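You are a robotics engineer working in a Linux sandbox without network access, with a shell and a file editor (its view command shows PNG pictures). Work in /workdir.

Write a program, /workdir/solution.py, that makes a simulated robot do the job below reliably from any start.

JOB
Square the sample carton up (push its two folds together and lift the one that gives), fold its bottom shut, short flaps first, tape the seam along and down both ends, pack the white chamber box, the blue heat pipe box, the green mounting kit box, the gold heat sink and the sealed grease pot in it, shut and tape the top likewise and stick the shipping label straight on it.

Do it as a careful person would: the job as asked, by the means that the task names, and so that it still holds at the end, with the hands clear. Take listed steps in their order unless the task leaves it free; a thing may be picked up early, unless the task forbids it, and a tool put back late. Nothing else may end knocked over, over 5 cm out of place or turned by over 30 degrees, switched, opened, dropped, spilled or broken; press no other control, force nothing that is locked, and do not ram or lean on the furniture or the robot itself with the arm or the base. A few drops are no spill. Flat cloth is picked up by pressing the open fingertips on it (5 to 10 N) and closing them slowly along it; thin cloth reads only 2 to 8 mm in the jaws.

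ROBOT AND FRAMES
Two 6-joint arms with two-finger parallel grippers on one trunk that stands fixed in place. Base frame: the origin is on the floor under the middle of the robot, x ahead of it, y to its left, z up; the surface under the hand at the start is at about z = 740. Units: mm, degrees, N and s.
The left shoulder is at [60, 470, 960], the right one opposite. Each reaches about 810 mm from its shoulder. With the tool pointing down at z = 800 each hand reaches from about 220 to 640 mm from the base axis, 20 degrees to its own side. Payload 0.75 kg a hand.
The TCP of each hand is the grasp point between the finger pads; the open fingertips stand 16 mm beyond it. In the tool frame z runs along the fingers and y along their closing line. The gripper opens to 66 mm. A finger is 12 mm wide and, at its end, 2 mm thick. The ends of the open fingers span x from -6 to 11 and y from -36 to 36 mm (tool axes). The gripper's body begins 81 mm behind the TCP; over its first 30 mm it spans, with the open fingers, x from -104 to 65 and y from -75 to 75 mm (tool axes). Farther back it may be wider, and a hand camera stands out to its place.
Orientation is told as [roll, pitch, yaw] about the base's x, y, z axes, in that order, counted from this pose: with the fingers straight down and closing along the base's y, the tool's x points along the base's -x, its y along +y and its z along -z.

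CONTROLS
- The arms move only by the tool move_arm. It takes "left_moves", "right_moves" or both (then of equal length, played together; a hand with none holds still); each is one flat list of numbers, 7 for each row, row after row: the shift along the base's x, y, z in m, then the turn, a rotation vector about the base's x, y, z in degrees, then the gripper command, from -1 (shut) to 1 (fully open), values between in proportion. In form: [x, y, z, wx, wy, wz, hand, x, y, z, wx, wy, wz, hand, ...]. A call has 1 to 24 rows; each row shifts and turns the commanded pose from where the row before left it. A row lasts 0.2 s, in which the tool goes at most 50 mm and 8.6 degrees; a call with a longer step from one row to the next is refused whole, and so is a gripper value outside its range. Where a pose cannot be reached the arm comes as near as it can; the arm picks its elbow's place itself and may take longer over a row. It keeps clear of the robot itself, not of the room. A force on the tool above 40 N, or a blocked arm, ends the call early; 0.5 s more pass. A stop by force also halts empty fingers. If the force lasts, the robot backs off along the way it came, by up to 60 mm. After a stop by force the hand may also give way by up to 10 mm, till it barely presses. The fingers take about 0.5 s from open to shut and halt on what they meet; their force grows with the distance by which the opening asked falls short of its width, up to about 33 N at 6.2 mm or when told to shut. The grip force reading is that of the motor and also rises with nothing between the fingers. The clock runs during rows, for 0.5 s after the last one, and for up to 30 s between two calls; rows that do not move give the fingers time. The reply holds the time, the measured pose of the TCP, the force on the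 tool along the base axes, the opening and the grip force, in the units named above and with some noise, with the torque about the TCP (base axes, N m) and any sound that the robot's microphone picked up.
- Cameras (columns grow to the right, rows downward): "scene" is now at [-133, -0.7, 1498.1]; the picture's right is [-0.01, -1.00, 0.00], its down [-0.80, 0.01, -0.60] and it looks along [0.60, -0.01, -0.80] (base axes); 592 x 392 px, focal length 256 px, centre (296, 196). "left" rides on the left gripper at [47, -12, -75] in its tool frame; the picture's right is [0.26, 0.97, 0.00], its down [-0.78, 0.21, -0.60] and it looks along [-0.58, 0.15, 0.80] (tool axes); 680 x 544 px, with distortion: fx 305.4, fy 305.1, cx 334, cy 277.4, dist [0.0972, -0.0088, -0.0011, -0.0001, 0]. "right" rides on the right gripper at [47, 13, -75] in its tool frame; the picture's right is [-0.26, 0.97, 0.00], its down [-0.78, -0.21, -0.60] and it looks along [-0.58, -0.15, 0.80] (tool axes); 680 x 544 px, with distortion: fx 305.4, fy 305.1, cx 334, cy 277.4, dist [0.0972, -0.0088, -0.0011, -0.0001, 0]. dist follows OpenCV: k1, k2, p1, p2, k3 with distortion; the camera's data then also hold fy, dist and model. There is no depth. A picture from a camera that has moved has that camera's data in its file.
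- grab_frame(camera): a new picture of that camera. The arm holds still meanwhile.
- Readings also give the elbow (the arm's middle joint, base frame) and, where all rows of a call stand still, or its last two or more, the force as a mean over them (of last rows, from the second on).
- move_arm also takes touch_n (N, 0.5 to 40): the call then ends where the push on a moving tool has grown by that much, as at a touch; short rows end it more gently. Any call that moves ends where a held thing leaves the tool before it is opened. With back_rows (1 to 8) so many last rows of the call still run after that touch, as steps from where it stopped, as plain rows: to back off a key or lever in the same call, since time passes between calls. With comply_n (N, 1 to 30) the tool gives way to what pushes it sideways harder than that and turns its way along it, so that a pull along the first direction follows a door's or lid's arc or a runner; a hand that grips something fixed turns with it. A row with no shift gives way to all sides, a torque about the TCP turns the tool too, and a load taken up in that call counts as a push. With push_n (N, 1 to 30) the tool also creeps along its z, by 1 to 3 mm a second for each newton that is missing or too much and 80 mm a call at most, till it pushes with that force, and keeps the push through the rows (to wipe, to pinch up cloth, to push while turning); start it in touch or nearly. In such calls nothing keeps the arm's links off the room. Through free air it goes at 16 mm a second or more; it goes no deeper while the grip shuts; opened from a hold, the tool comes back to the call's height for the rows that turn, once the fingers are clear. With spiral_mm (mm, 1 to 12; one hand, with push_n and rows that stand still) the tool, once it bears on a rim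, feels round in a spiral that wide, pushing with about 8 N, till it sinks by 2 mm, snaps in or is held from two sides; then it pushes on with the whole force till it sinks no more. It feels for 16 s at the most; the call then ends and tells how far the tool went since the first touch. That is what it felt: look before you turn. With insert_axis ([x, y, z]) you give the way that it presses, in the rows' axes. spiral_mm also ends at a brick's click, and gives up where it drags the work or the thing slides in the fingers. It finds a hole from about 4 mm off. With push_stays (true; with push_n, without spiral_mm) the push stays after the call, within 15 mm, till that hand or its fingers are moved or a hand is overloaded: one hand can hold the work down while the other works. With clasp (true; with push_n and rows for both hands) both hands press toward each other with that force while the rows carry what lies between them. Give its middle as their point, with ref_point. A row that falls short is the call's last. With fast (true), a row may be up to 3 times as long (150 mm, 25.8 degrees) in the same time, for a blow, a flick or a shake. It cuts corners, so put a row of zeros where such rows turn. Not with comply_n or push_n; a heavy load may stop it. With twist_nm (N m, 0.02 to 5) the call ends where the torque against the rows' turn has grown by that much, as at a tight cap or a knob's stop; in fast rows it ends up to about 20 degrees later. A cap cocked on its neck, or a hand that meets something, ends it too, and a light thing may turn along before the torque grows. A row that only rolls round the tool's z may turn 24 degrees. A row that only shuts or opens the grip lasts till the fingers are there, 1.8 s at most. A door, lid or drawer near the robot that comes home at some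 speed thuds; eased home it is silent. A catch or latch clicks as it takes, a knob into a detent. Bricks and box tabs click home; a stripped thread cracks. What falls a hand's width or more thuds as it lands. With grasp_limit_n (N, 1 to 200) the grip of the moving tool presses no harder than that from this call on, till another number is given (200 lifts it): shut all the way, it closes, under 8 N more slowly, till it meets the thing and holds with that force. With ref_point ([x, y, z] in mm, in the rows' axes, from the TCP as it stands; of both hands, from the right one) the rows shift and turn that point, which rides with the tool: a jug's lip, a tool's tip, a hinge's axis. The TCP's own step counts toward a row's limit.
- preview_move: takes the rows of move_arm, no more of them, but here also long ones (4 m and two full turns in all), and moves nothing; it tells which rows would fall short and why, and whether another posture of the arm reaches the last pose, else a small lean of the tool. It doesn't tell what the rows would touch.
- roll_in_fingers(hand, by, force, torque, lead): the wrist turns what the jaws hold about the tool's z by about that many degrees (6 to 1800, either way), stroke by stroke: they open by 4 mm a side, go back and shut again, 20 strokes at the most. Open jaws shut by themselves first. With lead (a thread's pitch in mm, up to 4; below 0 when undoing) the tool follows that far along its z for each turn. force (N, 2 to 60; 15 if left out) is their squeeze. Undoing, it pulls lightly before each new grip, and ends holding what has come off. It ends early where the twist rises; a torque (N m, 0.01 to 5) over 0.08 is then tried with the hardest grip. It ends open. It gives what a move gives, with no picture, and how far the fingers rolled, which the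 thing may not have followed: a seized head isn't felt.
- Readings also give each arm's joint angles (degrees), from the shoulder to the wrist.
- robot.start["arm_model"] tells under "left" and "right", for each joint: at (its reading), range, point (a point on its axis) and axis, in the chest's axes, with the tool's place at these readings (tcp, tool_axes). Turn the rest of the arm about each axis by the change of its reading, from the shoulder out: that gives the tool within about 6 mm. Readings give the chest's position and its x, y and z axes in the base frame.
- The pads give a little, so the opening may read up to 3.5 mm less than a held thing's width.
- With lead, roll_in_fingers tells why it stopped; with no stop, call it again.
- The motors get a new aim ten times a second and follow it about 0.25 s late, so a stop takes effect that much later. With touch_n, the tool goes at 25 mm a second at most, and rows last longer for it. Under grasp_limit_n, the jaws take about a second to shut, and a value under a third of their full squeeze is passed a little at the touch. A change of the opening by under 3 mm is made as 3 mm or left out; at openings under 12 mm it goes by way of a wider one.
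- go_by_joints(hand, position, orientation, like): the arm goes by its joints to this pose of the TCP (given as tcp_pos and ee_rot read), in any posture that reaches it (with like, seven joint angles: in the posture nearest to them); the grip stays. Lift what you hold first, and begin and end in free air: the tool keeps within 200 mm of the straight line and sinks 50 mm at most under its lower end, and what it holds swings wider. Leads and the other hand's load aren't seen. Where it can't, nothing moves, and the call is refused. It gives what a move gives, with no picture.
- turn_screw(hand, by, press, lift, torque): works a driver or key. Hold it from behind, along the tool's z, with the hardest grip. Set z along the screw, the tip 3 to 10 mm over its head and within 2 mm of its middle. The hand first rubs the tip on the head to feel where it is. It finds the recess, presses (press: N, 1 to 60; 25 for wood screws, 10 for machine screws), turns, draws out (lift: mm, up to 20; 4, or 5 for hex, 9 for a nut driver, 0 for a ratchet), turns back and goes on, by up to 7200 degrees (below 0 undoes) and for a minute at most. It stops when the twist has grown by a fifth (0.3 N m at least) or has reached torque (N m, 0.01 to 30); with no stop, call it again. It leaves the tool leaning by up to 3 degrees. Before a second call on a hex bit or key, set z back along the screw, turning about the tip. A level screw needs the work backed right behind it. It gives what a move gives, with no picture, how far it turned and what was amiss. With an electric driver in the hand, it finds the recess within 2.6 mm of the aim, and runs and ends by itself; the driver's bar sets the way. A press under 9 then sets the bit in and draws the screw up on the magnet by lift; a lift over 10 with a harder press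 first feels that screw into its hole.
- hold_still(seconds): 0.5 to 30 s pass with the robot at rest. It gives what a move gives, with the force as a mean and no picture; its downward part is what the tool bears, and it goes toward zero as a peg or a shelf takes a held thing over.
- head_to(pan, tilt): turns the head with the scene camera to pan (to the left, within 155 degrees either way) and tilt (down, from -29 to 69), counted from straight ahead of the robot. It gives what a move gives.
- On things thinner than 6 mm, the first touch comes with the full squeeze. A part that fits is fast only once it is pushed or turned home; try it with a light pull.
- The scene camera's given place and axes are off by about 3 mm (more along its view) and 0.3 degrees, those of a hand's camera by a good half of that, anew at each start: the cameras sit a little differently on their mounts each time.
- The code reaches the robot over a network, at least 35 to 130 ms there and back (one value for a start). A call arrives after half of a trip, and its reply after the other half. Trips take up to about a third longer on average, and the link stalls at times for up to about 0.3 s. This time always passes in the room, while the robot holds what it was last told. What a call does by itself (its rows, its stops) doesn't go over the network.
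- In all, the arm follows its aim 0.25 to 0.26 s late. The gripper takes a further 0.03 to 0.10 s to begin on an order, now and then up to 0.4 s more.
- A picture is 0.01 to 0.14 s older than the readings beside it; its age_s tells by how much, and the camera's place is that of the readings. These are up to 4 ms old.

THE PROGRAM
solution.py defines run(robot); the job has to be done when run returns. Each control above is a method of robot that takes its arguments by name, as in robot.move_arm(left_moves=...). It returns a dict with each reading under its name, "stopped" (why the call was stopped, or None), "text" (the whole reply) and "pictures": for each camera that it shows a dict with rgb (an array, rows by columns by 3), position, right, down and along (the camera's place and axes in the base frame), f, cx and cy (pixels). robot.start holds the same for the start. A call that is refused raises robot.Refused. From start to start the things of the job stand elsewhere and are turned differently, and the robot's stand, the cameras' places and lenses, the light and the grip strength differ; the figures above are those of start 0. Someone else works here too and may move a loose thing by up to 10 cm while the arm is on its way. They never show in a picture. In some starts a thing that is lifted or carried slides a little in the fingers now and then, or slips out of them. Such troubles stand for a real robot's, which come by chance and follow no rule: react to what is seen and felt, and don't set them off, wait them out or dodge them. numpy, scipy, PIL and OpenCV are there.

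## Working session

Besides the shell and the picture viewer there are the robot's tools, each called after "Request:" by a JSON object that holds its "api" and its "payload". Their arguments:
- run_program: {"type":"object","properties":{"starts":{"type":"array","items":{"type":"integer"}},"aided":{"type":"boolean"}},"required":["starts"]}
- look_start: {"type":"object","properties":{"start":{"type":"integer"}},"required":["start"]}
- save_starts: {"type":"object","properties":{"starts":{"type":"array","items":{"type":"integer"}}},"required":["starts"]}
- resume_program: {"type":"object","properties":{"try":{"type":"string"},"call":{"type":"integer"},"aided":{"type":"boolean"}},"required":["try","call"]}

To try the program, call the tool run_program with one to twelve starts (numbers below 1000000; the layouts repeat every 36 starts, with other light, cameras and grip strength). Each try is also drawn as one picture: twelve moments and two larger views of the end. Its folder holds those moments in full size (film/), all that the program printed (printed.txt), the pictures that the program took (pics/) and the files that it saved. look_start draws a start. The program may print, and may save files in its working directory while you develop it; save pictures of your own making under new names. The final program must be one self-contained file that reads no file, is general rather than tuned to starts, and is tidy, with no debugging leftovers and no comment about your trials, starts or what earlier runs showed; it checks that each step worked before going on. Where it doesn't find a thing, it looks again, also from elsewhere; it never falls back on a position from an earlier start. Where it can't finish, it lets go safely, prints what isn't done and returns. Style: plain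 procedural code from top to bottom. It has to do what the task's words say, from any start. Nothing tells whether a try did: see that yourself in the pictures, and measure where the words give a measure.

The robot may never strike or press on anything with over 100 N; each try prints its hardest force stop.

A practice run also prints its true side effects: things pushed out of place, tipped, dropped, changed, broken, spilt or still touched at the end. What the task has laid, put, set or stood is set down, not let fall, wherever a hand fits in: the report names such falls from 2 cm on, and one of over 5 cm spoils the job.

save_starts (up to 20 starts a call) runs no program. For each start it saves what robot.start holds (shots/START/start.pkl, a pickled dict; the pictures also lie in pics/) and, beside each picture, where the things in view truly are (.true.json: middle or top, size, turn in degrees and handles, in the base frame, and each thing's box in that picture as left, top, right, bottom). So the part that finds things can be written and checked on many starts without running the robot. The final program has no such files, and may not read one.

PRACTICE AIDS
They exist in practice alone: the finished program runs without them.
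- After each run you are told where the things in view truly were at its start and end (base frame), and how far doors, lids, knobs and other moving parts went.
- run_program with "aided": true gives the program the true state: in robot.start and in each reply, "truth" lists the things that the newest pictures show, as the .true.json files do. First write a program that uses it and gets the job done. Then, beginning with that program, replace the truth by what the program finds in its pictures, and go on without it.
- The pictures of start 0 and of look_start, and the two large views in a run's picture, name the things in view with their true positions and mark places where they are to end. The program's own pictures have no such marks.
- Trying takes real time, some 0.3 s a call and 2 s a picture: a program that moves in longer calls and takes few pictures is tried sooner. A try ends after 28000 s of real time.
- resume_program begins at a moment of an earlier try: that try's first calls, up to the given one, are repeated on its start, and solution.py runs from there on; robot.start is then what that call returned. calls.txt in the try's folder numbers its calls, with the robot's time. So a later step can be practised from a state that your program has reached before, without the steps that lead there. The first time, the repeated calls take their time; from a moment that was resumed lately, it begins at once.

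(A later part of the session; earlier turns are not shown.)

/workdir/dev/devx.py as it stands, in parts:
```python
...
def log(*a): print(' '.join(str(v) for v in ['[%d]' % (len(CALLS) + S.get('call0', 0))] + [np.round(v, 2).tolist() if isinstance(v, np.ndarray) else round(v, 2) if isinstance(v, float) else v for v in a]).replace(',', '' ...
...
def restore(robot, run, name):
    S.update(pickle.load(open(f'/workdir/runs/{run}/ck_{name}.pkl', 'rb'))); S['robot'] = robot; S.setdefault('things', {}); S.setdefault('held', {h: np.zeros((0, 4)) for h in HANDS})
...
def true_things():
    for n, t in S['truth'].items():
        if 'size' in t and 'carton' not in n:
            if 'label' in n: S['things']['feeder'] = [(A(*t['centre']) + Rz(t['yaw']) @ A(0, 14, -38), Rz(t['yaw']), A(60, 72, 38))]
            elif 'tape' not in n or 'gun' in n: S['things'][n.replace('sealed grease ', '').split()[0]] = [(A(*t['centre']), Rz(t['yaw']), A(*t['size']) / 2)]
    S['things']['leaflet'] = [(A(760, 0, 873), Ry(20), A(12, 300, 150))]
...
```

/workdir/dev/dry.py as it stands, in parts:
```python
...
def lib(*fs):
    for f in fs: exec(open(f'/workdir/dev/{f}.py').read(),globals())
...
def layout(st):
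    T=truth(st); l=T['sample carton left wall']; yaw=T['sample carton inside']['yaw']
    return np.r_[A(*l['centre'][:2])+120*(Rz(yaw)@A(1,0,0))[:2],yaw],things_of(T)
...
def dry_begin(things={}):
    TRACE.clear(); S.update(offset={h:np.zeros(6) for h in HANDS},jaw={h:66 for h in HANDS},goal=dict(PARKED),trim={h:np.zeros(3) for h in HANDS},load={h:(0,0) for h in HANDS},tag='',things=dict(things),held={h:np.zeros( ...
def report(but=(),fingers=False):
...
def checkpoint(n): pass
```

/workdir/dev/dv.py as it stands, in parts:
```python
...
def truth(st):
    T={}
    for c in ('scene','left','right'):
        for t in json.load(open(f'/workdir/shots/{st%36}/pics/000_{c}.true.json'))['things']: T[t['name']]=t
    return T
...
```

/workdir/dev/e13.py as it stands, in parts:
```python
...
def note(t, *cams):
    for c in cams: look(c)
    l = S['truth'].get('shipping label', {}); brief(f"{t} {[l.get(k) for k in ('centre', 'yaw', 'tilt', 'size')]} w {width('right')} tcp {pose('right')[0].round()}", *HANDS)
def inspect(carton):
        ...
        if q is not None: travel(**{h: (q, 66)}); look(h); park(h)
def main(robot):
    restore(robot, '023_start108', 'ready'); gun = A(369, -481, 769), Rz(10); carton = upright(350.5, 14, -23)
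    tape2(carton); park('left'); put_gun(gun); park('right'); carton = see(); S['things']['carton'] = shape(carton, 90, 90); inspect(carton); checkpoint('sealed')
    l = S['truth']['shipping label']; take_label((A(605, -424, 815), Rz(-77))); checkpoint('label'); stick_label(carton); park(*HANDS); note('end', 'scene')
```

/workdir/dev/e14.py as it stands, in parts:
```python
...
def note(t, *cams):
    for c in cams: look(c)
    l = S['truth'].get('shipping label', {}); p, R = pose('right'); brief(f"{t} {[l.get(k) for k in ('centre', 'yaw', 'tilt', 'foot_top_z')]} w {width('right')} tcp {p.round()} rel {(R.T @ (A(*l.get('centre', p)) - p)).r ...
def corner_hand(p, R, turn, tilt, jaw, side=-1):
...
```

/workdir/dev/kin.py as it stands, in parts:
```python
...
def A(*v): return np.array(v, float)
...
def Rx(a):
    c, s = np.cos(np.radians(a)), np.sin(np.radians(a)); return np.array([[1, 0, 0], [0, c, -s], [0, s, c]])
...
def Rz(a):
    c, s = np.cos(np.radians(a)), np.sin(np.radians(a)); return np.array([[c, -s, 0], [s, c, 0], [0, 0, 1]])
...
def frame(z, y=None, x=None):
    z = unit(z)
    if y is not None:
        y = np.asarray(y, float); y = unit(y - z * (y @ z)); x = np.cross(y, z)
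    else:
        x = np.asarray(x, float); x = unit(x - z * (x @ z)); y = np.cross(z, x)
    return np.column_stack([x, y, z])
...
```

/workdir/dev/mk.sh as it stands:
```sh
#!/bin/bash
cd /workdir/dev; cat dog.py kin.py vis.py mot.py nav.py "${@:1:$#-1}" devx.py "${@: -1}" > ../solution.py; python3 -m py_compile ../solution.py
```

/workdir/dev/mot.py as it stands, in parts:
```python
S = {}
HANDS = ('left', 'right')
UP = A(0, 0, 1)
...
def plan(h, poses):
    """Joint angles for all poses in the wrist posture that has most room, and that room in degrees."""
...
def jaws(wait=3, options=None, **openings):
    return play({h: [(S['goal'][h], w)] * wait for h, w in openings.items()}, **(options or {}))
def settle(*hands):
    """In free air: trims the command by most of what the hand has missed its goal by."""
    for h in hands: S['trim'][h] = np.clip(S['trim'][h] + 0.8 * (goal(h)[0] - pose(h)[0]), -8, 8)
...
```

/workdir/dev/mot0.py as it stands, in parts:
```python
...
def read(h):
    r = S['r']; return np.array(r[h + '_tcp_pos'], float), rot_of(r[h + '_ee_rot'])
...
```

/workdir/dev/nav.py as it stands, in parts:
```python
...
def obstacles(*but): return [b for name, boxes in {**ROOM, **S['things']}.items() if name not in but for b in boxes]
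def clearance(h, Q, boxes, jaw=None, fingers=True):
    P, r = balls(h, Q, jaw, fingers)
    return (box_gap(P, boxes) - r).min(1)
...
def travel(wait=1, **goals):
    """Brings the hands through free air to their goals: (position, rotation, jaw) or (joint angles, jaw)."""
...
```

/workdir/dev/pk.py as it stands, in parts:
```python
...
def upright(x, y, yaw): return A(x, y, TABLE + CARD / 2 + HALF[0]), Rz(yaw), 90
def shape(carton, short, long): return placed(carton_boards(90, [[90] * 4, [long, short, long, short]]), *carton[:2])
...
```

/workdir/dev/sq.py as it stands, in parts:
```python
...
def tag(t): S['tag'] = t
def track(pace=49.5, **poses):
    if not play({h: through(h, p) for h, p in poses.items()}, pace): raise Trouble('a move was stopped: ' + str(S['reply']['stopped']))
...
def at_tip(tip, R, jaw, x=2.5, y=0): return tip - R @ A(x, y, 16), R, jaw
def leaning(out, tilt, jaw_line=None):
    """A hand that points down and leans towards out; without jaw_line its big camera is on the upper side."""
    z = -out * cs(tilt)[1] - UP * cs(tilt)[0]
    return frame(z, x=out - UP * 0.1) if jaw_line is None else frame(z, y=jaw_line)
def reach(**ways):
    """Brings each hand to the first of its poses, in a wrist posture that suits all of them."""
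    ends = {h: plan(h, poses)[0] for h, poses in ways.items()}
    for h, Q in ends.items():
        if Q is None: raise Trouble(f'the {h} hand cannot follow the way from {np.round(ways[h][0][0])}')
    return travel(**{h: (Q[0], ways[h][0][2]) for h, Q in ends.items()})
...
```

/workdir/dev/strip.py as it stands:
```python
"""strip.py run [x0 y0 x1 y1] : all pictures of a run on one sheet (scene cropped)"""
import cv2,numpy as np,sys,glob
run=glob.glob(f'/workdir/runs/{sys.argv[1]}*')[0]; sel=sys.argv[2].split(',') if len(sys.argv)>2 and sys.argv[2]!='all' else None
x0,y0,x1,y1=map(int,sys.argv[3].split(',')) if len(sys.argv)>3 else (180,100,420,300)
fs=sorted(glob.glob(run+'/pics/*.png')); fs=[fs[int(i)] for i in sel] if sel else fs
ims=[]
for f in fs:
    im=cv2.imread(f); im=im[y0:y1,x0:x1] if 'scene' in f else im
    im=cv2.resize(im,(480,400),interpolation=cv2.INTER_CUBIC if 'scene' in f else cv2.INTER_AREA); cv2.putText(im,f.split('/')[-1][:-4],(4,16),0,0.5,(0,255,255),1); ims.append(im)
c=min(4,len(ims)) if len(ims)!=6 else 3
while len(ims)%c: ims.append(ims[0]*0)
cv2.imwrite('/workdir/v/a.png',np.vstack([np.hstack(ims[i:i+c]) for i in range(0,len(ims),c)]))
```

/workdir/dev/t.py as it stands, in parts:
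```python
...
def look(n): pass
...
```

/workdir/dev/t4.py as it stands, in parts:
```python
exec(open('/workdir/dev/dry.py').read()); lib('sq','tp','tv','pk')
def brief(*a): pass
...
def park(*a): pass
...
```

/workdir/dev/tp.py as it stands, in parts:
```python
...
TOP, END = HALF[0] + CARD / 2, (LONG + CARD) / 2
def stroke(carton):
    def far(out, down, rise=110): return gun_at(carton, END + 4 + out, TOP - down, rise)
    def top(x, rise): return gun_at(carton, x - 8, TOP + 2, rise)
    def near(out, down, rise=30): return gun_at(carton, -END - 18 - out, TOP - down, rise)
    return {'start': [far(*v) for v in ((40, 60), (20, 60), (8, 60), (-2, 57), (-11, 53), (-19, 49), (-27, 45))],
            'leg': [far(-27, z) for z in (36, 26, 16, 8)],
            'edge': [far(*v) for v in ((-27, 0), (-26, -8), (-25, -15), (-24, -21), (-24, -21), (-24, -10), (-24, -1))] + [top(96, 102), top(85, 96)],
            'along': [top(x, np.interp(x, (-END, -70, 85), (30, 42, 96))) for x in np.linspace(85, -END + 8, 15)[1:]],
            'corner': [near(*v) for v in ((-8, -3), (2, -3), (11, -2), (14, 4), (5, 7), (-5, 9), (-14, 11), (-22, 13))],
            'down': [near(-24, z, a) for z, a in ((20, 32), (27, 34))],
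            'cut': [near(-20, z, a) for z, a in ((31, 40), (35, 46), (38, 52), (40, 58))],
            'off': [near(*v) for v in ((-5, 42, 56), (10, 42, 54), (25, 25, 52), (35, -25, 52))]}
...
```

Request:
{"api": "run_program", "payload": {"starts": [0,36,72], "aided": true}}

```text
start 0: the program ran to its end; ended at 31 s after 23 calls; force stops 0; side effects: sample label is still touched; picture: runs/025_start0/film.png
truly, at the start (base frame, mm): sample carton middle [404.0, -34.0, 742.0], turned -72.0 degrees; white chamber box middle [250.0, 243.0, 754.0], turned -126.0 degrees; sample carton inside top [362.0, -47.0, 828.0], turned -72.0 degrees; blue heat pipe box middle [433.0, 216.0, 753.0], turned -177.0 degrees; green mounting kit box middle [607.0, -48.0, 755.0], turned -88.0 degrees; gold heat sink middle [363.0, 372.0, 755.0], turned -146.0 degrees; sealed grease pot middle [579.0, 124.0, 757.0], turned -157.0 degrees; shipping label middle [605.0, -424.0, 815.0], turned -77.0 degrees; sample carton front bottom flap middle [315.0, -62.0, 742.0], turned to 0.0 degrees (shut 90.0, open 0.0); sample carton back bottom flap middle [367.0, -224.0, 752.0], turned to 0.0 degrees (shut 90.0, open 0.0); sample carton left bottom flap middle [308.0, -28.0, 749.0], turned to 0.0 degrees (shut 90.0, open 0.0); sample carton back wall middle [456.0, -195.0, 752.0], turned to 178.0 degrees (shut 90.0, open 0.0); sample carton left wall middle [394.0, 0.0, 749.0], turned to 2.0 degrees (shut 90.0, open 0.0); sample carton front top flap middle [494.0, -5.0, 742.0], turned to 0.0 degrees (shut 90.0, open 0.0); sample carton left top flap middle [479.0, 27.0, 749.0], turned to 0.0 degrees (shut 90.0, open 0.0); sample carton back top flap middle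 [546.0, -167.0, 752.0], turned to 0.0 degrees (shut 90.0, open 0.0)
truly, at the end (base frame, mm): white chamber box middle [250.0, 243.0, 754.0], turned -126.0 degrees; sample carton inside top [362.0, -47.0, 828.0], turned -72.0 degrees; blue heat pipe box middle [433.0, 216.0, 753.0], turned -177.0 degrees; green mounting kit box middle [607.0, -48.0, 755.0], turned -88.0 degrees; gold heat sink middle [363.0, 372.0, 755.0], turned -146.0 degrees; sealed grease pot middle [579.0, 124.0, 757.0], turned -157.0 degrees; shipping label middle [457.0, -468.0, 860.0], turned -76.0 degrees; red tape gun middle [409.0, -473.0, 769.0], turned 10.0 degrees; sample carton back top flap middle [546.0, -167.0, 752.0], turned to 0.0 degrees (shut 90.0, open 0.0); sample carton back wall middle [456.0, -195.0, 752.0], turned to 178.0 degrees (shut 90.0, open 0.0); sample carton left top flap middle [479.0, 27.0, 749.0], turned to 0.0 degrees (shut 90.0, open 0.0); sample carton back bottom flap middle [367.0, -224.0, 752.0], turned to 0.0 degrees (shut 90.0, open 0.0); sample carton left wall middle [394.0, 0.0, 749.0], turned to 2.0 degrees (shut 90.0, open 0.0); label feeder middle [632.0, -418.0, 777.0], turned -77.0 degrees; sample carton front bottom flap middle [315.0, -62.0, 742.0], turned to 0.0 degrees (shut 90.0, open 0.0); sample carton left bottom flap middle [308.0, -28.0, 749.0], turned to 0.0 degrees (shut 90.0, open 0.0)
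truly, parts that move: sample carton front bottom flap turns from 90 (shut) to 0 (open) degrees: 0 at the start, 0 to 0 on the way, 0 at the end; sample carton back bottom flap turns from 90 (shut) to 0 (open) degrees: 0 at the start, 0 to 0 on the way, 0 at the end; sample carton left bottom flap turns from 90 (shut) to 0 (open) degrees: 0 at the start, 0 to 0 on the way, 0 at the end; sample carton back wall turns from 90 (shut) to 0 (open) degrees: 178 at the start, 178 to 178 on the way, 178 at the end; sample carton left wall turns from 90 (shut) to 0 (open) degrees: 2 at the start, 2 to 2 on the way, 2 at the end; sample carton front top flap turns from 90 (shut) to 0 (open) degrees: 0 at the start, 0 to 0 on the way, 0 at the end; sample carton left top flap turns from 90 (shut) to 0 (open) degrees: 0 at the start, 0 to 0 on the way, 0 at the end; sample carton back top flap turns from 90 (shut) to 0 (open) degrees: 0 at the start, 0 to 0 on the way, 0 at the end

start 36: the program ran to its end; ended at 34 s after 24 calls; force stops 0; side effects: sample label is still touched; picture: runs/025_start36/film.png
truly, at the start (base frame, mm): sample carton middle [404.0, -34.0, 742.0], turned -72.0 degrees; white chamber box middle [250.0, 243.0, 754.0], turned -126.0 degrees; sample carton inside top [362.0, -47.0, 828.0], turned -72.0 degrees; blue heat pipe box middle [433.0, 216.0, 753.0], turned -177.0 degrees; green mounting kit box middle [607.0, -48.0, 755.0], turned -88.0 degrees; gold heat sink middle [363.0, 372.0, 755.0], turned -146.0 degrees; sealed grease pot middle [579.0, 124.0, 757.0], turned -157.0 degrees; shipping label middle [605.0, -424.0, 815.0], turned -77.0 degrees; sample carton back bottom flap middle [367.0, -224.0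, 752.0], turned to 0.0 degrees (shut 90.0, open 0.0); sample carton front bottom flap middle [315.0, -62.0, 742.0], turned to 0.0 degrees (shut 90.0, open 0.0); sample carton left bottom flap middle [308.0, -28.0, 749.0], turned to 0.0 degrees (shut 90.0, open 0.0); sample carton left wall middle [394.0, 0.0, 749.0], turned to 2.0 degrees (shut 90.0, open 0.0); sample carton back wall middle [456.0, -195.0, 752.0], turned to 178.0 degrees (shut 90.0, open 0.0); sample carton left top flap middle [479.0, 27.0, 749.0], turned to 0.0 degrees (shut 90.0, open 0.0); sample carton front top flap middle [494.0, -5.0, 742.0], turned to 0.0 degrees (shut 90.0, open 0.0); sample carton back top flap middle [546.0, -167.0, 752.0], turned to 0.0 degrees (shut 90.0, open 0.0)
truly, at the end (base frame, mm): white chamber box middle [250.0, 243.0, 754.0], turned -126.0 degrees; sample carton inside top [362.0, -47.0, 828.0], turned -72.0 degrees; blue heat pipe box middle [433.0, 216.0, 753.0], turned -177.0 degrees; green mounting kit box middle [607.0, -48.0, 755.0], turned -88.0 degrees; gold heat sink middle [363.0, 372.0, 755.0], turned -146.0 degrees; sealed grease pot middle [579.0, 124.0, 757.0], turned -157.0 degrees; shipping label middle [475.0, -419.0, 859.0], turned -122.0 degrees; sample carton back top flap middle [546.0, -167.0, 752.0], turned to 0.0 degrees (shut 90.0, open 0.0); red tape gun middle [369.0, -481.0, 769.0], turned 10.0 degrees; sample carton back wall middle [456.0, -195.0, 752.0], turned to 178.0 degrees (shut 90.0, open 0.0); sample carton left top flap middle [479.0, 27.0, 749.0], turned to 0.0 degrees (shut 90.0, open 0.0); sample carton back bottom flap middle [367.0, -224.0, 752.0], turned to 0.0 degrees (shut 90.0, open 0.0); sample carton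 left wall middle [394.0, 0.0, 749.0], turned to 2.0 degrees (shut 90.0, open 0.0); label feeder middle [631.0, -418.0, 777.0], turned -77.0 degrees; sample carton front bottom flap middle [315.0, -62.0, 742.0], turned to 0.0 degrees (shut 90.0, open 0.0); sample carton left bottom flap middle [308.0, -28.0, 749.0], turned to 0.0 degrees (shut 90.0, open 0.0)
truly, parts that move: sample carton back bottom flap turns from 90 (shut) to 0 (open) degrees: 0 at the start, 0 to 0 on the way, 0 at the end; sample carton front bottom flap turns from 90 (shut) to 0 (open) degrees: 0 at the start, 0 to 0 on the way, 0 at the end; sample carton left bottom flap turns from 90 (shut) to 0 (open) degrees: 0 at the start, 0 to 0 on the way, 0 at the end; sample carton left wall turns from 90 (shut) to 0 (open) degrees: 2 at the start, 2 to 2 on the way, 2 at the end; sample carton back wall turns from 90 (shut) to 0 (open) degrees: 178 at the start, 178 to 178 on the way, 178 at the end; sample carton left top flap turns from 90 (shut) to 0 (open) degrees: 0 at the start, 0 to 0 on the way, 0 at the end; sample carton front top flap turns from 90 (shut) to 0 (open) degrees: 0 at the start, 0 to 0 on the way, 0 at the end; sample carton back top flap turns from 90 (shut) to 0 (open) degrees: 0 at the start, 0 to 0 on the way, 0 at the end

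start 72: the program ran to its end; ended at 36 s after 24 calls; force stops 0; side effects: sample label is still touched; picture: runs/025_start72/film.png
truly, at the start (base frame, mm): sample carton middle [404.0, -34.0, 742.0], turned -72.0 degrees; white chamber box middle [250.0, 243.0, 754.0], turned -126.0 degrees; sample carton inside top [362.0, -47.0, 828.0], turned -72.0 degrees; blue heat pipe box middle [433.0, 216.0, 753.0], turned -177.0 degrees; green mounting kit box middle [607.0, -48.0, 755.0], turned -88.0 degrees; gold heat sink middle [363.0, 373.0, 755.0], turned -146.0 degrees; sealed grease pot middle [579.0, 125.0, 757.0], turned -157.0 degrees; shipping label middle [605.0, -424.0, 815.0], turned -77.0 degrees; sample carton left wall middle [394.0, 0.0, 749.0], turned to 2.0 degrees (shut 90.0, open 0.0); sample carton left bottom flap middle [308.0, -28.0, 749.0], turned to 0.0 degrees (shut 90.0, open 0.0); sample carton left top flap middle [479.0, 27.0, 749.0], turned to 0.0 degrees (shut 90.0, open 0.0); sample carton front bottom flap middle [315.0, -62.0, 742.0], turned to 0.0 degrees (shut 90.0, open 0.0); sample carton front top flap middle [494.0, -5.0, 742.0], turned to 0.0 degrees (shut 90.0, open 0.0); sample carton back bottom flap middle [367.0, -224.0, 752.0], turned to 0.0 degrees (shut 90.0, open 0.0); sample carton back wall middle [456.0, -195.0, 752.0], turned to 178.0 degrees (shut 90.0, open 0.0); sample carton back top flap middle [546.0, -167.0, 752.0], turned to 0.0 degrees (shut 90.0, open 0.0)
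truly, at the end (base frame, mm): white chamber box middle [250.0, 243.0, 754.0], turned -126.0 degrees; sample carton inside top [362.0, -47.0, 828.0], turned -72.0 degrees; blue heat pipe box middle [433.0, 216.0, 753.0], turned -177.0 degrees; green mounting kit box middle [607.0, -48.0, 755.0], turned -88.0 degrees; gold heat sink middle [363.0, 373.0, 755.0], turned -146.0 degrees; sealed grease pot middle [579.0, 125.0, 757.0], turned -157.0 degrees; shipping label middle [496.0, -433.0, 871.0], turned -87.0 degrees; sample carton back top flap middle [546.0, -167.0, 752.0], turned to 0.0 degrees (shut 90.0, open 0.0); red tape gun middle [369.0, -481.0, 769.0], turned 10.0 degrees; sample carton back wall middle [456.0, -195.0, 752.0], turned to 178.0 degrees (shut 90.0, open 0.0); sample carton left top flap middle [479.0, 27.0, 749.0], turned to 0.0 degrees (shut 90.0, open 0.0); sample carton back bottom flap middle [367.0, -224.0, 752.0], turned to 0.0 degrees (shut 90.0, open 0.0); sample carton left wall middle [394.0, 0.0, 749.0], turned to 2.0 degrees (shut 90.0, open 0.0); label feeder middle [631.0, -418.0, 777.0], turned -77.0 degrees; sample carton front bottom flap middle [315.0, -62.0, 742.0], turned to 0.0 degrees (shut 90.0, open 0.0); sample carton left bottom flap middle [308.0, -28.0, 749.0], turned to 0.0 degrees (shut 90.0, open 0.0)
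truly, parts that move: sample carton left wall turns from 90 (shut) to 0 (open) degrees: 2 at the start, 2 to 2 on the way, 2 at the end; sample carton left bottom flap turns from 90 (shut) to 0 (open) degrees: 0 at the start, 0 to 0 on the way, 0 at the end; sample carton left top flap turns from 90 (shut) to 0 (open) degrees: 0 at the start, 0 to 0 on the way, 0 at the end; sample carton front bottom flap turns from 90 (shut) to 0 (open) degrees: 0 at the start, 0 to 0 on the way, 0 at the end; sample carton front top flap turns from 90 (shut) to 0 (open) degrees: 0 at the start, 0 to 0 on the way, 0 at the end; sample carton back bottom flap turns from 90 (shut) to 0 (open) degrees: 0 at the start, 0 to 0 on the way, 0 at the end; sample carton back wall turns from 90 (shut) to 0 (open) degrees: 178 at the start, 178 to 178 on the way, 178 at the end; sample carton back top flap turns from 90 (shut) to 0 (open) degrees: 0 at the start, 0 to 0 on the way, 0 at the end
```

```bash
cd /workdir; for s in 0 36 72; do cat runs/025_start$s/log.txt | cut -c1-190; done; ls runs/025_start0/pics/*.png
```

```text
[5] [-2.88 24.13 134.91 157.93 38.13 -80.88] [-0.94 27.45 126.48 158.04 33.1 -78.83]
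[10] at [[605 -424 815] -77 0 [814 816]] w 26 tcp [ 548. -437.  825.] rel [ 0. 22. 54.] r [0 0 1] [-10 -1 9]
[12] shut [[609 -423 819] -77 0 [815 824]] w 3.4 tcp [ 550. -436.  829.] rel [ 0. 23. 57.] r [2 1 5] [-16 -2 17]
[13] pull 6 [[601 -424 833] -77 29 [815 850]] w 0.2 tcp [ 547. -437.  837.] rel [-0. 24. 50.] r [5 2 12] [12 2 0]
[14] pull 20 [[578 -430 832] -77 42 [807 856]] w 0 tcp [ 528. -441.  830.] rel [-1. 28. 43.] r [0 1 4] [5 1 -4]
[15] pull 50 [[553 -434 814] -77 17 [802 827]] w 0 tcp [ 497. -448.  826.] rel [ 0. 21. 55.] r [-2 1 -3] [7 0 -8]
[16] pull 85 [[515 -443 802] -77 32 [770 833]] w 0 tcp [ 462. -456.  836.] rel [ 0. -1. 64.] r [-3 1 -2] [5 -1 -8]
[17] pull 95 [[499 -447 838] -77 45 [800 876]] w 0 tcp [ 452. -459.  879.] rel [ 1. -9. 62.] r [-3 0 -5] [7 -1 -8]
[19] taken [[499 -447 838] -77 45 [800 876]] w 0 tcp [ 452. -459.  879.] rel [ 1. -9. 62.] r [-3 0 -5] [7 -1 -8]
[21] opened [[494 -447 830] -77 44 [790 870]] w 19.9 tcp [ 451. -458.  878.] rel [  1. -16.  63.] r [-4 0 -5] [4 0 -8]
[23] lifted [[457 -468 860] -76 103 [798 921]] w 19.9 tcp [ 455. -460.  921.] rel [ -8. -51.  33.] r [-1 -2 -3] [1 -1 -9]
[5] [35.64 42.11 114.55 -100.4 70.32 -113.68] [29.84 43.21 111.27 -105.06 67.5 -115.39]
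[11] at [[605 -424 815] -77 0 [814 816]] w 26 tcp [ 544. -398.  821.] rel [16. 10. 64.] r [1 1 2] [-4 -2 5]
[13] shut [[606 -424 819] -77 0 [815 823]] w 0 tcp [ 544. -398.  823.] rel [16. 10. 64.] r [2 0 4] [-9 -1 10]
[14] pull 6 [[600 -425 820] -77 1 [815 825]] w 0 tcp [ 538. -399.  825.] rel [17. 10. 65.] r [1 0 5] [6 2 -6]
[15] pull 20 [[583 -428 826] -77 23 [812 840]] w 0 tcp [ 523. -402.  823.] rel [15. 19. 61.] r [0 1 1] [6 2 -8]
[16] pull 50 [[557 -435 821] -77 2 [815 827]] w 0 tcp [ 495. -410.  827.] rel [18. 10. 65.] r [1 0 2] [9 2 -8]
[17] pull 85 [[520 -443 825] -78 10 [813 836]] w 0 tcp [ 459. -418.  835.] rel [17.  6. 65.] r [-1 0 1] [6 2 -9]
[18] pull 95 [[505 -441 850] -81 31 [819 880]] w 0 tcp [ 449. -419.  880.] rel [ 16. -15.  63.] r [-1 1 1] [5 4 -8]
[20] taken [[505 -441 850] -81 32 [819 880]] w 0 tcp [ 449. -419.  880.] rel [ 16. -15.  63.] r [-1 1 1] [5 4 -8]
[22] opened [[477 -420 821] -120 83 [755 886]] w 19.9 tcp [ 449. -419.  880.] rel [ 17. -51.  36.] r [-1 1 1] [3 1 -6]
[24] lifted [[475 -419 859] -122 85 [793 925]] w 19.9 tcp [ 448. -419.  919.] rel [ 17. -53.  36.] r [-2 1 0] [6 4 -7]
[5] [32.33 33.23 115.14 -89.87 54.12 -127.26] [26.78 34.88 111.28 -92.9 51.07 -129.95]
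[11] at [[605 -424 815] -77 0 [814 816]] w 26 tcp [ 544. -400.  822.] rel [18. 25. 58.] r [0 -1 -1] [-7 -2 4]
[13] shut [[608 -424 822] -76 0 [815 830]] w 1.6 tcp [ 547. -400.  832.] rel [18. 21. 61.] r [3 0 9] [-15 0 19]
[14] pull 6 [[603 -422 829] -74 22 [815 842]] w 0 tcp [ 543. -401.  837.] rel [18. 22. 57.] r [5 0 13] [11 2 0]
[15] pull 20 [[580 -427 834] -74 40 [809 859]] w 0 tcp [ 525. -404.  833.] rel [15. 29. 49.] r [1 0 7] [5 2 -4]
[16] pull 50 [[555 -433 816] -75 14 [805 828]] w 0 tcp [ 494. -411.  829.] rel [19. 20. 60.] r [-1 0 0] [7 3 -8]
[17] pull 85 [[519 -444 813] -82 22 [790 837]] w 0 tcp [ 459. -419.  837.] rel [16. 10. 66.] r [-2 -1 -1] [6 3 -7]
[18] pull 95 [[500 -437 837] -87 44 [793 880]] w 0 tcp [ 449. -420.  881.] rel [ 17. -13.  66.] r [-2 0 -2] [7 4 -7]
[20] taken [[499 -437 837] -87 45 [793 881]] w 0 tcp [ 449. -420.  881.] rel [ 17. -13.  65.] r [-2 0 -2] [7 4 -7]
[22] opened [[494 -434 829] -87 45 [785 873]] w 20 tcp [ 449. -421.  882.] rel [ 17. -23.  65.] r [-3 0 -1] [6 3 -7]
[24] lifted [[496 -433 871] -87 45 [827 915]] w 20 tcp [ 450. -420.  924.] rel [ 17. -23.  65.] r [-1 1 1] [1 0 -7]
runs/025_start0/pics/000_left.png
runs/025_start0/pics/000_right.png
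runs/025_start0/pics/000_scene.png
runs/025_start0/pics/006_scene.png
runs/025_start0/pics/012_right.png
runs/025_start0/pics/014_right.png
runs/025_start0/pics/022_right.png
runs/025_start0/pics/023_left.png
runs/025_start0/pics/025_right.png
runs/025_start0/pics/027_right.png
```

```bash
cd /workdir; python3 - <<'E'
import cv2,glob,numpy as np
ims=[]
for s in (0,36,72):
    fs=sorted(glob.glob(f'runs/025_start{s}/pics/*.png'))[4:]
    for f in (fs[0],fs[1],fs[2],fs[3],fs[5]):
        im=cv2.resize(cv2.imread(f),(380,304),interpolation=cv2.INTER_AREA); cv2.putText(im,f'{s} '+f.split('/')[-1][:-4],(4,16),0,0.5,(0,255,255),1); ims.append(im)
cv2.imwrite('v/a.png',np.vstack([np.hstack(ims[i:i+5]) for i in (0,5,10)]))
E
```

```text
(no output)
```

View /workdir/v/a.png

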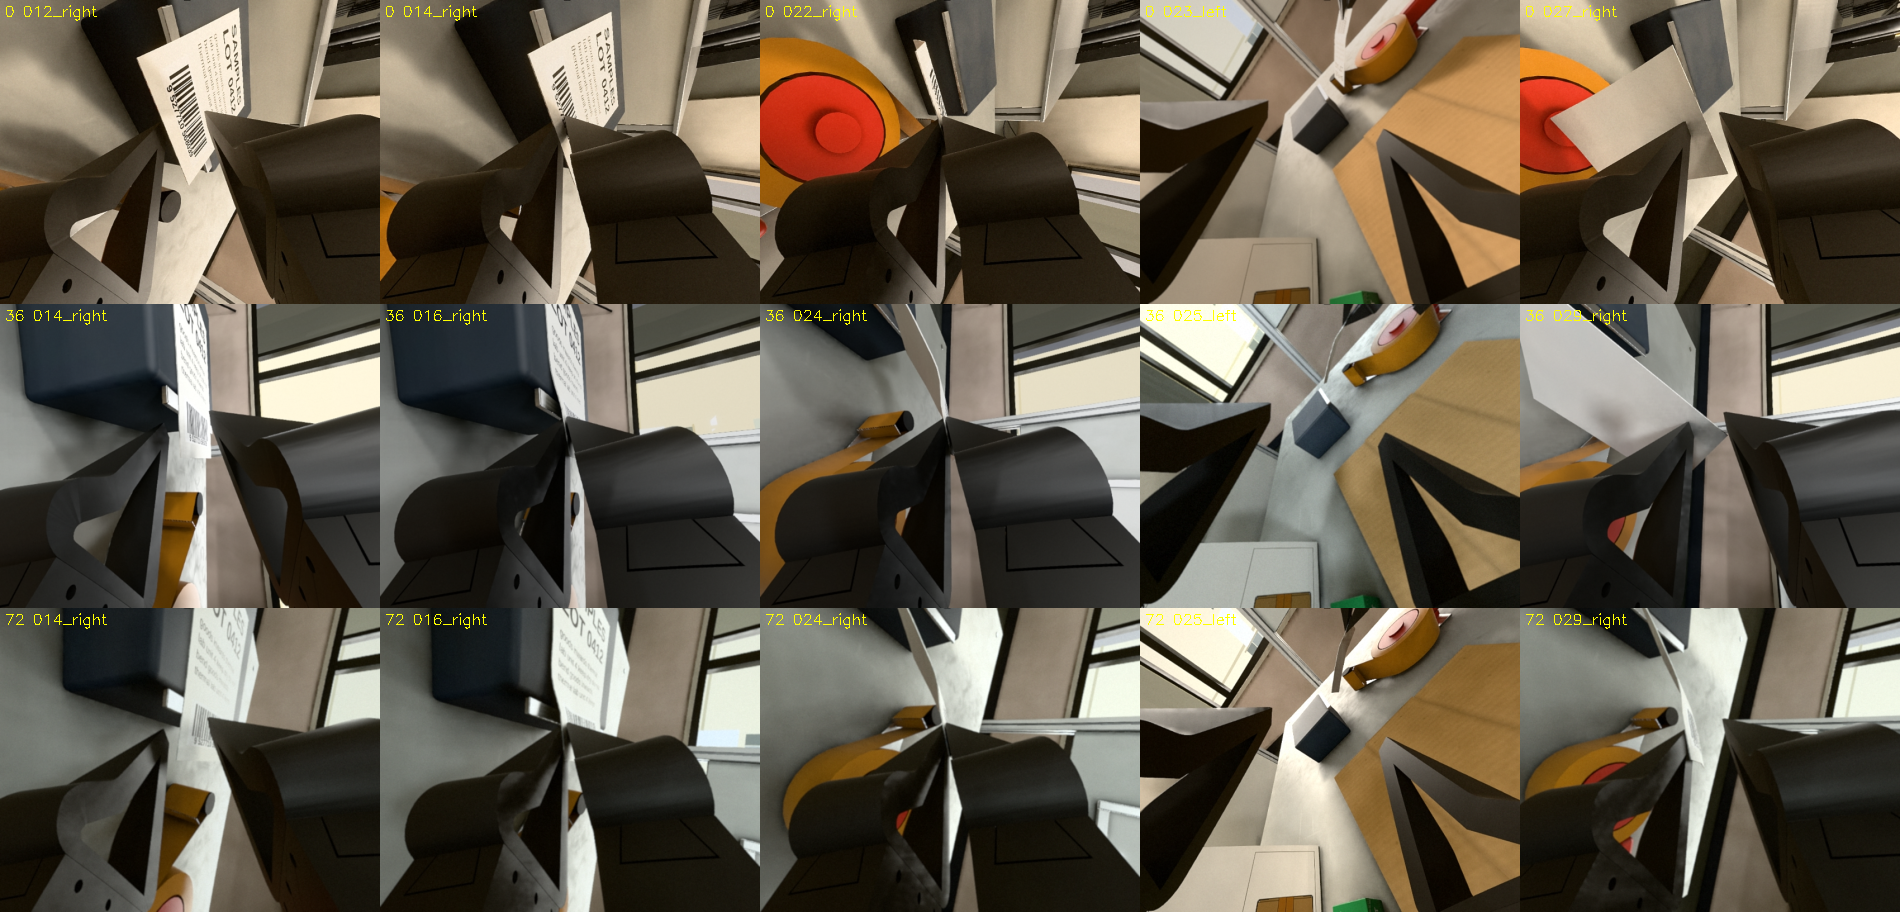

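```bash
cd /workdir/dev
cat > lb.py <<'E'
def label_hand(label, grip, pitch, shift, jaw):
    """The hand whose fingers, one above the other, pinch a corner of the label's near end."""
    p, R = label[:2]; turn, side = grip; B = R @ Rx(-pitch) @ Rz(turn)
    return at_tip(p + R @ (A(25 * np.sign(turn), -45, 0) + shift), frame(B[:, 1], x=side * B[:, 0]), jaw)
def label_ways(label, goal, grip, pitch):
    back = Rz(grip[0]) @ A(0, -1, 0)
    take = [label_hand(label, grip, pitch, v, 26) for v in (45 * back + 10 * UP, 30 * back, 0)] + [label_hand(label, grip, pitch, A(0, -u, v), 0) for u, v in ((8, 1), (25, 4), (50, 12), (70, 35), (80, 90))]
    lay = [label_hand(goal, grip, t, A(0, u, v), 0) for t, u, v in ((8, 7, 90), (8, 7, 55), (8, 7, 38), (9, 4, 25), (10, 2, 14), (10, 1, 7))] + [label_hand(goal, grip, 10, u * back + v * UP, 12) for u, v in ((0, 9), (15, 8), (35, 8), (60, 15), (70, 70))]
    return take, lay
def label_plan(label, carton):
    p, R = carton[:2]; best = (-99, None); boxes = obstacles('feeder', 'carton')
    for turn in (-70, -60, -50, -40, -30, 30, 40, 50, 60, 70):
        goal = p + R @ A(0, -43, TOP), R @ Rz(-90 * np.sign(turn))
        for side in (1, -1):
            for pitch in (14, 20, 26, 32, 40):
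                ways = label_ways(label, goal, (turn, side), pitch); plans = [plan('right', w) for w in ways]
                if any(Q is None for Q, room in plans): continue
                score = min(min(room, 12, clearance('right', Q, boxes, 26).min() - 5) for Q, room in plans) - 0.1 * pitch - 0.03 * abs(abs(turn) - 50) - 3 * sum(Q[0, 4] < 0 for Q, room in plans)
                if score > best[0]: best = score, (goal, ways, [Q[0] for Q, room in plans], (turn, side, pitch))
    return best
def stick_label(label, carton):
    score, (goal, (take, lay), starts, how) = label_plan(label, carton); log(score, how, starts[0].round(), starts[1].round()); a = carton[1][:, 1]
    def thumb(x, y, z): return at_tip(goal[0] + goal[1] @ A(x, y, z) - 0.2 * min(z, 0) * a, leaning(a, 30), 0, 8)
    tag('label reach'); travel(right=(starts[0], 26)); settle('right')
    tag('label'); track(15, right=take[1:2] * 2); settle('right'); track(10, right=take[2:3] * 2); note('at label'); jaws(right=0, wait=4)
    track(12, right=take[3:]); note('taken', 'right')
    S['held']['right'] = A((0, 0, 45, 35), (0, 0, 85, 50))
    tag('stick reach'); travel(right=(starts[1], 0)); settle('right'); S['held']['right'] = np.zeros((0, 4)); note('over', 'scene'); checkpoint('over')
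    tag('stick'); track(15, right=lay[1:2] * 2); settle('right')
    for g in lay[2:6]: track(8, right=[g] * 2); note('lay')
    tag('thumb reach'); reach(left=[thumb(0, 40, 50)]); settle('left'); note('thumb', 'left')
    tag('thumb'); track(12, left=[thumb(0, y, z) for y, z in ((42, 10), (42, -12), (20, -12), (-5, -12))]); note('pressed', 'scene')
    track(8, right=lay[6:7] * 2); note('opened'); track(8, right=lay[7:9]); note('out', 'left'); track(20, right=lay[9:]); note('away')
    track(15, left=[thumb(0, -30, -12), thumb(0, -52, -12), thumb(0, -52, 12)])
    for x in (-24, 24): track(20, left=[thumb(x, y, z) for y, z in ((50, 12), (50, -12), (0, -12), (-50, -12), (-50, 12))]); note('wiped')
    track(left=[thumb(24, -50, 60)]); note('done', 'left')
E
cat > t5.py <<'E'
exec(open('/workdir/dev/dry.py').read()); lib('sq','tp','tv','pk','lb')
def brief(*a): pass
def note(*a): pass
for s in map(int,sys.argv[1:]):
  flat,B=layout(s); l=truth(s).get('shipping label')
  if not l: print(s,'none'); continue
  u=upright(350,14,-23); o=[]
  for gy in ([B['red'][0][0][1]] if 'red' in B else [-481] if s==0 else [-381,-481]):
    dry_begin({'leaflet':B['leaflet'],'feeder':[(A(*l['centre'])+Rz(l['yaw'])@A(0,26,-38),Rz(l['yaw']),A(60,59,38))]}); S['things']['carton']=shape(u,90,90); S['things']['red']=[(A(369,gy,769),Rz(10),A(154,62,29))]
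    if len(sys.argv)==2: stick_label((A(*l['centre']),Rz(l['yaw'])),u); report()
    else:
        sc,b=label_plan((A(*l['centre']),Rz(l['yaw'])),u); o.append((round(sc),b and b[3],b and [int(q[4]) for q in b[2]]))
  print(s,l['centre'][:2],l['yaw'],o)
E
python3 t5.py 0;  seq 0 35 | OMP_NUM_THREADS=1 xargs -P 2 -n 18 python3 t5.py | sort -n | tr -d ',' | sed 's/\.0//g'
```

```text
-3.5130056226462187 (-50, 1, 40) [ 35.  37. 110. -84.  64.  21.] [ 29.  33. 106.  96.  78. 125.]
label reach n16 | l [-20 -25 115 0 75 -20] q5>75 q3>115 dq0 robot 212 table 305 | r [35 37 110 -84 64 21] q5>64 q3>110 dq6 table 58 red 70 gap 558
label      n13 | l [-20 -25 115 0 75 -20] q5>75 q3>115 dq0 robot 212 table 305 | r [33 17 124 -84 63 15] q5>61 q3>106 dq10 red 36 table 48 gap 559
stick reach n40 | l [-20 -25 115 0 75 -20] q5>75 q3>115 dq0 robot 212 table 305 | r [29 33 106 96 78 125] q5>63 q3>91 dq6 carton 55 red 98 gap 304
stick      n10 | l [-20 -25 115 0 75 -20] q5>75 q3>115 dq0 robot 212 table 305 | r [29 45 103 97 78 114] q5>78 q3>103 dq5 carton 24 table 43 gap 414
thumb reach n17 | l [-55 29 83 -31 56 73] q5>56 q3>83 dq6 carton 101 robot 160 | r [29 45 103 97 78 114] q5>78 q3>103 dq0 carton 24 table 43 gap 89
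thumb      n24 | l [-47 43 56 -29 71 73] q5>47 q3>50 dq42 carton 39 robot 98 | r [19 34 107 88 84 121] q5>78 q3>103 dq9 carton 24 table 43 gap 38
0 [605.0, -424.0] -77.0 []
0 [605 -424] -77 [(-4 (-50 1 40) [64 77])]
1 [689 -315] -78 [(10 (-30 1 14) [61 92])]
2 [592 -489] -91 [(-4 (-50 -1 40) [69 77])]
3 [738 -257] -119 [(-51 (30 1 14) [49 78]) (-51 (30 1 14) [49 78])]
4 [639 -388] -83 [(0 (-30 -1 40) [47 92]) (10 (-50 1 20) [76 77])]
5 [623 -363] -89 [(3 (-50 1 40) [80 77]) (10 (-50 1 20) [83 77])]
6 [711 -179] -90 [(-51 (30 1 14) [47 78]) (-51 (30 1 14) [47 78])]
7 [599 -303] -118 [(2 (-30 -1 32) [95 92]) (2 (-30 -1 32) [95 92])]
8 [633 -328] -55 [(-1 (-30 -1 40) [31 92])]
9 [670 -459] -72 [(1 (-30 -1 40) [32 92]) (1 (-30 -1 40) [32 92])]
10 [575 -333] -91 [(-6 (-30 -1 40) [60 92]) (10 (-50 1 20) [88 77])]
11 [620 -445] -90 [(-5 (-30 -1 40) [49 92]) (4 (-40 1 40) [61 84])]
12 [620 -445] -90 [(-5 (-30 -1 40) [49 92]) (4 (-40 1 40) [61 84])]
13 [602 -248] -111 [(-2 (-30 -1 26) [95 92])]
14 [588 -340] -87 [(-6 (-60 1 40) [92 72]) (10 (-50 1 20) [84 77])]
15 [588 -405] -88 [(-7 (-30 -1 40) [51 92]) (4 (-50 1 40) [75 77])]
16 [573 -338] -88 [(-7 (-30 -1 40) [57 92]) (10 (-50 1 20) [85 77])]
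17 [620 -253] -104 [(5 (-30 -1 26) [85 92])]
18 [675 -297] -76 [(10 (-30 1 14) [62 92])]
19 [657 -396] -96 [(0 (-50 1 40) [84 77]) (10 (-30 1 14) [70 92])]
20 [663 -350] -101 [(10 (-30 -1 14) [76 92]) (10 (-30 -1 14) [76 92])]
21 [636 -358] -101 [(8 (-40 1 32) [81 84]) (10 (-30 1 14) [77 92])]
22 [611 -260] -99 [(9 (-30 -1 20) [80 92]) (9 (-30 -1 20) [80 92])]
23 [613 -393] -67 [(0 (-40 1 40) [48 84])]
24 [633 -211] -112 [(-51 (30 1 14) [60 78]) (-51 (30 1 14) [60 78])]
25 [637 -409] -114 [(7 (-30 1 40) [76 92]) (10 (-30 -1 14) [83 92])]
26 [570 -245] -90 [(10 (-30 1 14) [79 92]) (10 (-30 1 14) [79 92])]
27 [626 -420] -63 [(-6 (-30 -1 40) [33 92]) (-3 (-30 -1 40) [33 92])]
28 [737 -415] -109 [(-1 (-30 -1 20) [74 92]) (-1 (-30 -1 20) [74 92])]
29 [680 -353] -73 [(-1 (-30 1 40) [39 92]) (10 (-50 1 20) [68 77])]
30 [670 -345] -90 [(9 (-40 1 26) [71 84]) (10 (-30 1 14) [68 92])]
31 [701 -358] -53 [(0 (-30 -1 40) [22 92]) (8 (-70 1 32) [69 69])]
32 [570 -395] -90 [(-7 (-30 -1 40) [54 92]) (10 (-50 1 20) [82 77])]
33 [570 -295] -90 [(10 (-50 1 20) [91 77]) (10 (-50 1 20) [91 77])]
34 [703 -439] -94 [(3 (-30 1 40) [52 92]) (10 (-30 1 14) [64 92])]
35 [647 -476] -67 [(7 (-30 -1 40) [31 92]) (1 (-30 -1 40) [31 92])]
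```

```bash
cd /workdir/dev; python3 - <<'E'
s=open('tp.py').read()
s=s.replace("((40, 60), (20, 60), (8, 60), (-2, 57), (-11, 53), (-19, 49), (-27, 45))","((40, 70), (20, 70), (8, 69), (-2, 63), (-11, 56), (-19, 49), (-27, 42))").replace("for z in (36, 26, 16, 8)]","for z in (33, 24, 16, 8)]")
open('tp.py','w').write(s)
s=open('e13.py').read()
s=s[:s.index('def main')].replace("('centre', 'yaw', 'tilt', 'size')","('centre', 'yaw', 'tilt', 'foot_top_z')")+'''def main(robot):
    restore(robot, '024_start108', 'sealed'); carton = upright(350.5, 14, -23); look('scene'); true_things(); S['things']['carton'] = shape(carton, 90, 90)
    S['things']['red'] = [(A(380, -490, 769), Rz(9), A(154, 62, 29))]; S['things']['feeder'] = [(A(631, -418, 777), Rz(-77), A(60, 59, 38))]
    log('goal', carton[0] + carton[1] @ A(0, -43, TOP)); stick_label((A(605, -424, 815), Rz(-77)), carton); park(*HANDS); note('end', 'scene')
'''
open('e13.py','w').write(s)
E
./mk.sh sq.py tp.py tv.py pk.py lb.py e13.py
```

```text
(no output)
```

Request:
{"api": "resume_program", "payload": {"try": "024_start108", "call": 225, "aided": true}}

```text
start 108: the program ran to its end; ended at 601 s after 31 calls; force stops 0; side effects: none; picture: runs/026_start108/film.png
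truly, at the start (base frame, mm): sample carton middle [404.0, -34.0, 742.0], turned -72.0 degrees; white chamber box middle [250.0, 243.0, 754.0], turned -126.0 degrees; sample carton inside top [362.0, -47.0, 828.0], turned -72.0 degrees; blue heat pipe box middle [433.0, 216.0, 753.0], turned -177.0 degrees; green mounting kit box middle [607.0, -48.0, 755.0], turned -88.0 degrees; gold heat sink middle [363.0, 372.0, 755.0], turned -146.0 degrees; sealed grease pot middle [579.0, 124.0, 757.0], turned -157.0 degrees; shipping label middle [605.0, -424.0, 815.0], turned -77.0 degrees; sample carton back bottom flap middle [367.0, -224.0, 752.0], turned to 0.0 degrees (shut 90.0, open 0.0); sample carton front bottom flap middle [315.0, -62.0, 742.0], turned to 0.0 degrees (shut 90.0, open 0.0); sample carton left bottom flap middle [308.0, -28.0, 749.0], turned to 0.0 degrees (shut 90.0, open 0.0); sample carton back wall middle [456.0, -195.0, 752.0], turned to 178.0 degrees (shut 90.0, open 0.0); sample carton left wall middle [394.0, 0.0, 749.0], turned to 2.0 degrees (shut 90.0, open 0.0); sample carton back top flap middle [546.0, -167.0, 752.0], turned to 0.0 degrees (shut 90.0, open 0.0); sample carton front top flap middle [494.0, -5.0, 742.0], turned to 0.0 degrees (shut 90.0, open 0.0); sample carton left top flap middle [479.0, 27.0, 749.0], turned to 0.0 degrees (shut 90.0, open 0.0)
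truly, at the end (base frame, mm): sample carton middle [499.0, -137.0, 792.0], turned 170.0 degrees; shipping label middle [515.0, -98.0, 846.0], turned 79.0 degrees; red tape gun middle [380.0, -490.0, 769.0], turned 9.0 degrees; sample carton front top flap middle [506.0, -95.0, 843.0], turned to 90.2 degrees (shut 90.0, open 0.0); sample carton right top flap middle [436.0, -37.0, 839.0], turned to 89.9 degrees (shut 90.0, open 0.0); label feeder middle [631.0, -418.0, 777.0], turned -77.0 degrees; sample carton right wall middle [394.0, -30.0, 792.0], turned to 89.6 degrees (shut 90.0, open 0.0)
truly, parts that move: sample carton back bottom flap turns from 90 (shut) to 0 (open) degrees: 0 at the start, 0 to 0 on the way, 0 at the end; sample carton front bottom flap turns from 90 (shut) to 0 (open) degrees: 0 at the start, 0 to 0 on the way, 0 at the end; sample carton left bottom flap turns from 90 (shut) to 0 (open) degrees: 0 at the start, 0 to 0 on the way, 0 at the end; sample carton back wall turns from 90 (shut) to 0 (open) degrees: 178 at the start, 90.3 to 178 on the way, 90.3 at the end; sample carton left wall turns from 90 (shut) to 0 (open) degrees: 2 at the start, 2 to 89.7 on the way, 89.7 at the end; sample carton back top flap turns from 90 (shut) to 0 (open) degrees: 0 at the start, 0 to 90.3 on the way, 90.1 at the end; sample carton front top flap turns from 90 (shut) to 0 (open) degrees: 0 at the start, 0 to 90.3 on the way, 90.2 at the end; sample carton left top flap turns from 90 (shut) to 0 (open) degrees: 0 at the start, 0 to 90 on the way, 89.9 at the end
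```

```bash
cd /workdir; cat runs/026*/log.txt | cut -c1-190; python3 dev/strip.py 026 all 200,80,440,280
```

```text
[226] goal [333.7 -25.58 845.3]
[226] -3.36 (-40 -1 40) [32 30 120 -94 53 -154] [29 38 95 87 85 -47]
[230] at label [[605 -424 815] -77 0 [814 816]] w 25.8 tcp [ 543. -404.  824.] l [-4 2 -1] [2 -1 0] r [0 0 0] [-7 -2 4]
[233] taken [[506 -441 865] -84 53 [818 911]] w 0 tcp [ 462. -420.  912.] l [-4 2 -1] [1 0 0] r [-3 2 -2] [7 3 -6]
[236] over [[336 -35 910] 66 26 [886 933]] w 0 tcp [367. -78. 934.] l [-5 2 -1] [2 1 0] r [-1 -1 -4] [-1 -1 4]
[236] CHECKPOINT over 026_start108 236
[238] lay [[338 -32 865] 66 23 [845 886]] w 0 tcp [370. -77. 886.] l [-5 2 -1] [0 0 0] r [1 0 1] [-7 -4 3]
[239] lay [[338 -31 858] 67 16 [845 872]] w 0 tcp [371. -77. 872.] l [-5 2 -1] [0 0 0] r [0 1 0] [-4 -2 4]
[240] lay [[339 -31 853] 67 10 [845 862]] w 0 tcp [372. -78. 862.] l [-5 2 -1] [1 -1 0] r [0 0 0] [-7 -4 5]
[241] lay [[339 -31 853] 67 10 [845 862]] w 0 tcp [373. -78. 862.] l [-5 2 -1] [0 0 0] r [-1 1 7] [-12 -7 13]
[243] thumb [[339 -31 853] 67 10 [845 862]] w 0 tcp [373. -78. 862.] l [-2 0 -3] [-6 9 0] r [0 1 7] [-10 -6 11]
[245] pressed [[347 -34 853] 67 15 [845 862]] w 0 tcp [379. -82. 861.] l [-11 -5 14] [-17 18 15] r [5 -3 7] [-6 -10 10]
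[246] opened [[346 -32 857] 67 0 [845 870]] w 11.2 tcp [379. -80. 867.] l [-6 -5 13] [-12 9 10] r [5 -1 11] [0 -1 1]
[248] out [[348 -34 847] 67 0 [845 850]] w 12 tcp [ 389. -110.  856.] l [-6 -6 13] [-10 10 10] r [-1 0 0] [-8 -2 4]
[249] away [[348 -34 847] 67 0 [845 850]] w 12 tcp [ 404. -141.  916.] l [-6 -6 13] [-10 8 10] r [-3 0 -2] [10 4 -5]
[251] wiped [[469 -78 846] 78 0 [845 847]] w 12 tcp [ 403. -142.  918.] l [1 0 2] [-2 3 -6] r [-3 -1 0] [7 2 -5]
[252] wiped [[515 -98 846] 79 0 [845 847]] w 12 tcp [ 403. -142.  919.] l [0 0 1] [1 0 -5] r [-3 -1 1] [6 3 -4]
[254] done [[515 -98 846] 79 0 [845 847]] w 12 tcp [ 403. -143.  919.] l [0 0 2] [-2 2 -6] r [-3 -1 1] [5 2 -4]
[256] end [[515 -98 846] 79 0 [845 847]] w 65.9 tcp [ 321. -374. 1063.] l [-3 0 -1] [7 -3 3] r [-1 0 -1] [7 2 4]
```

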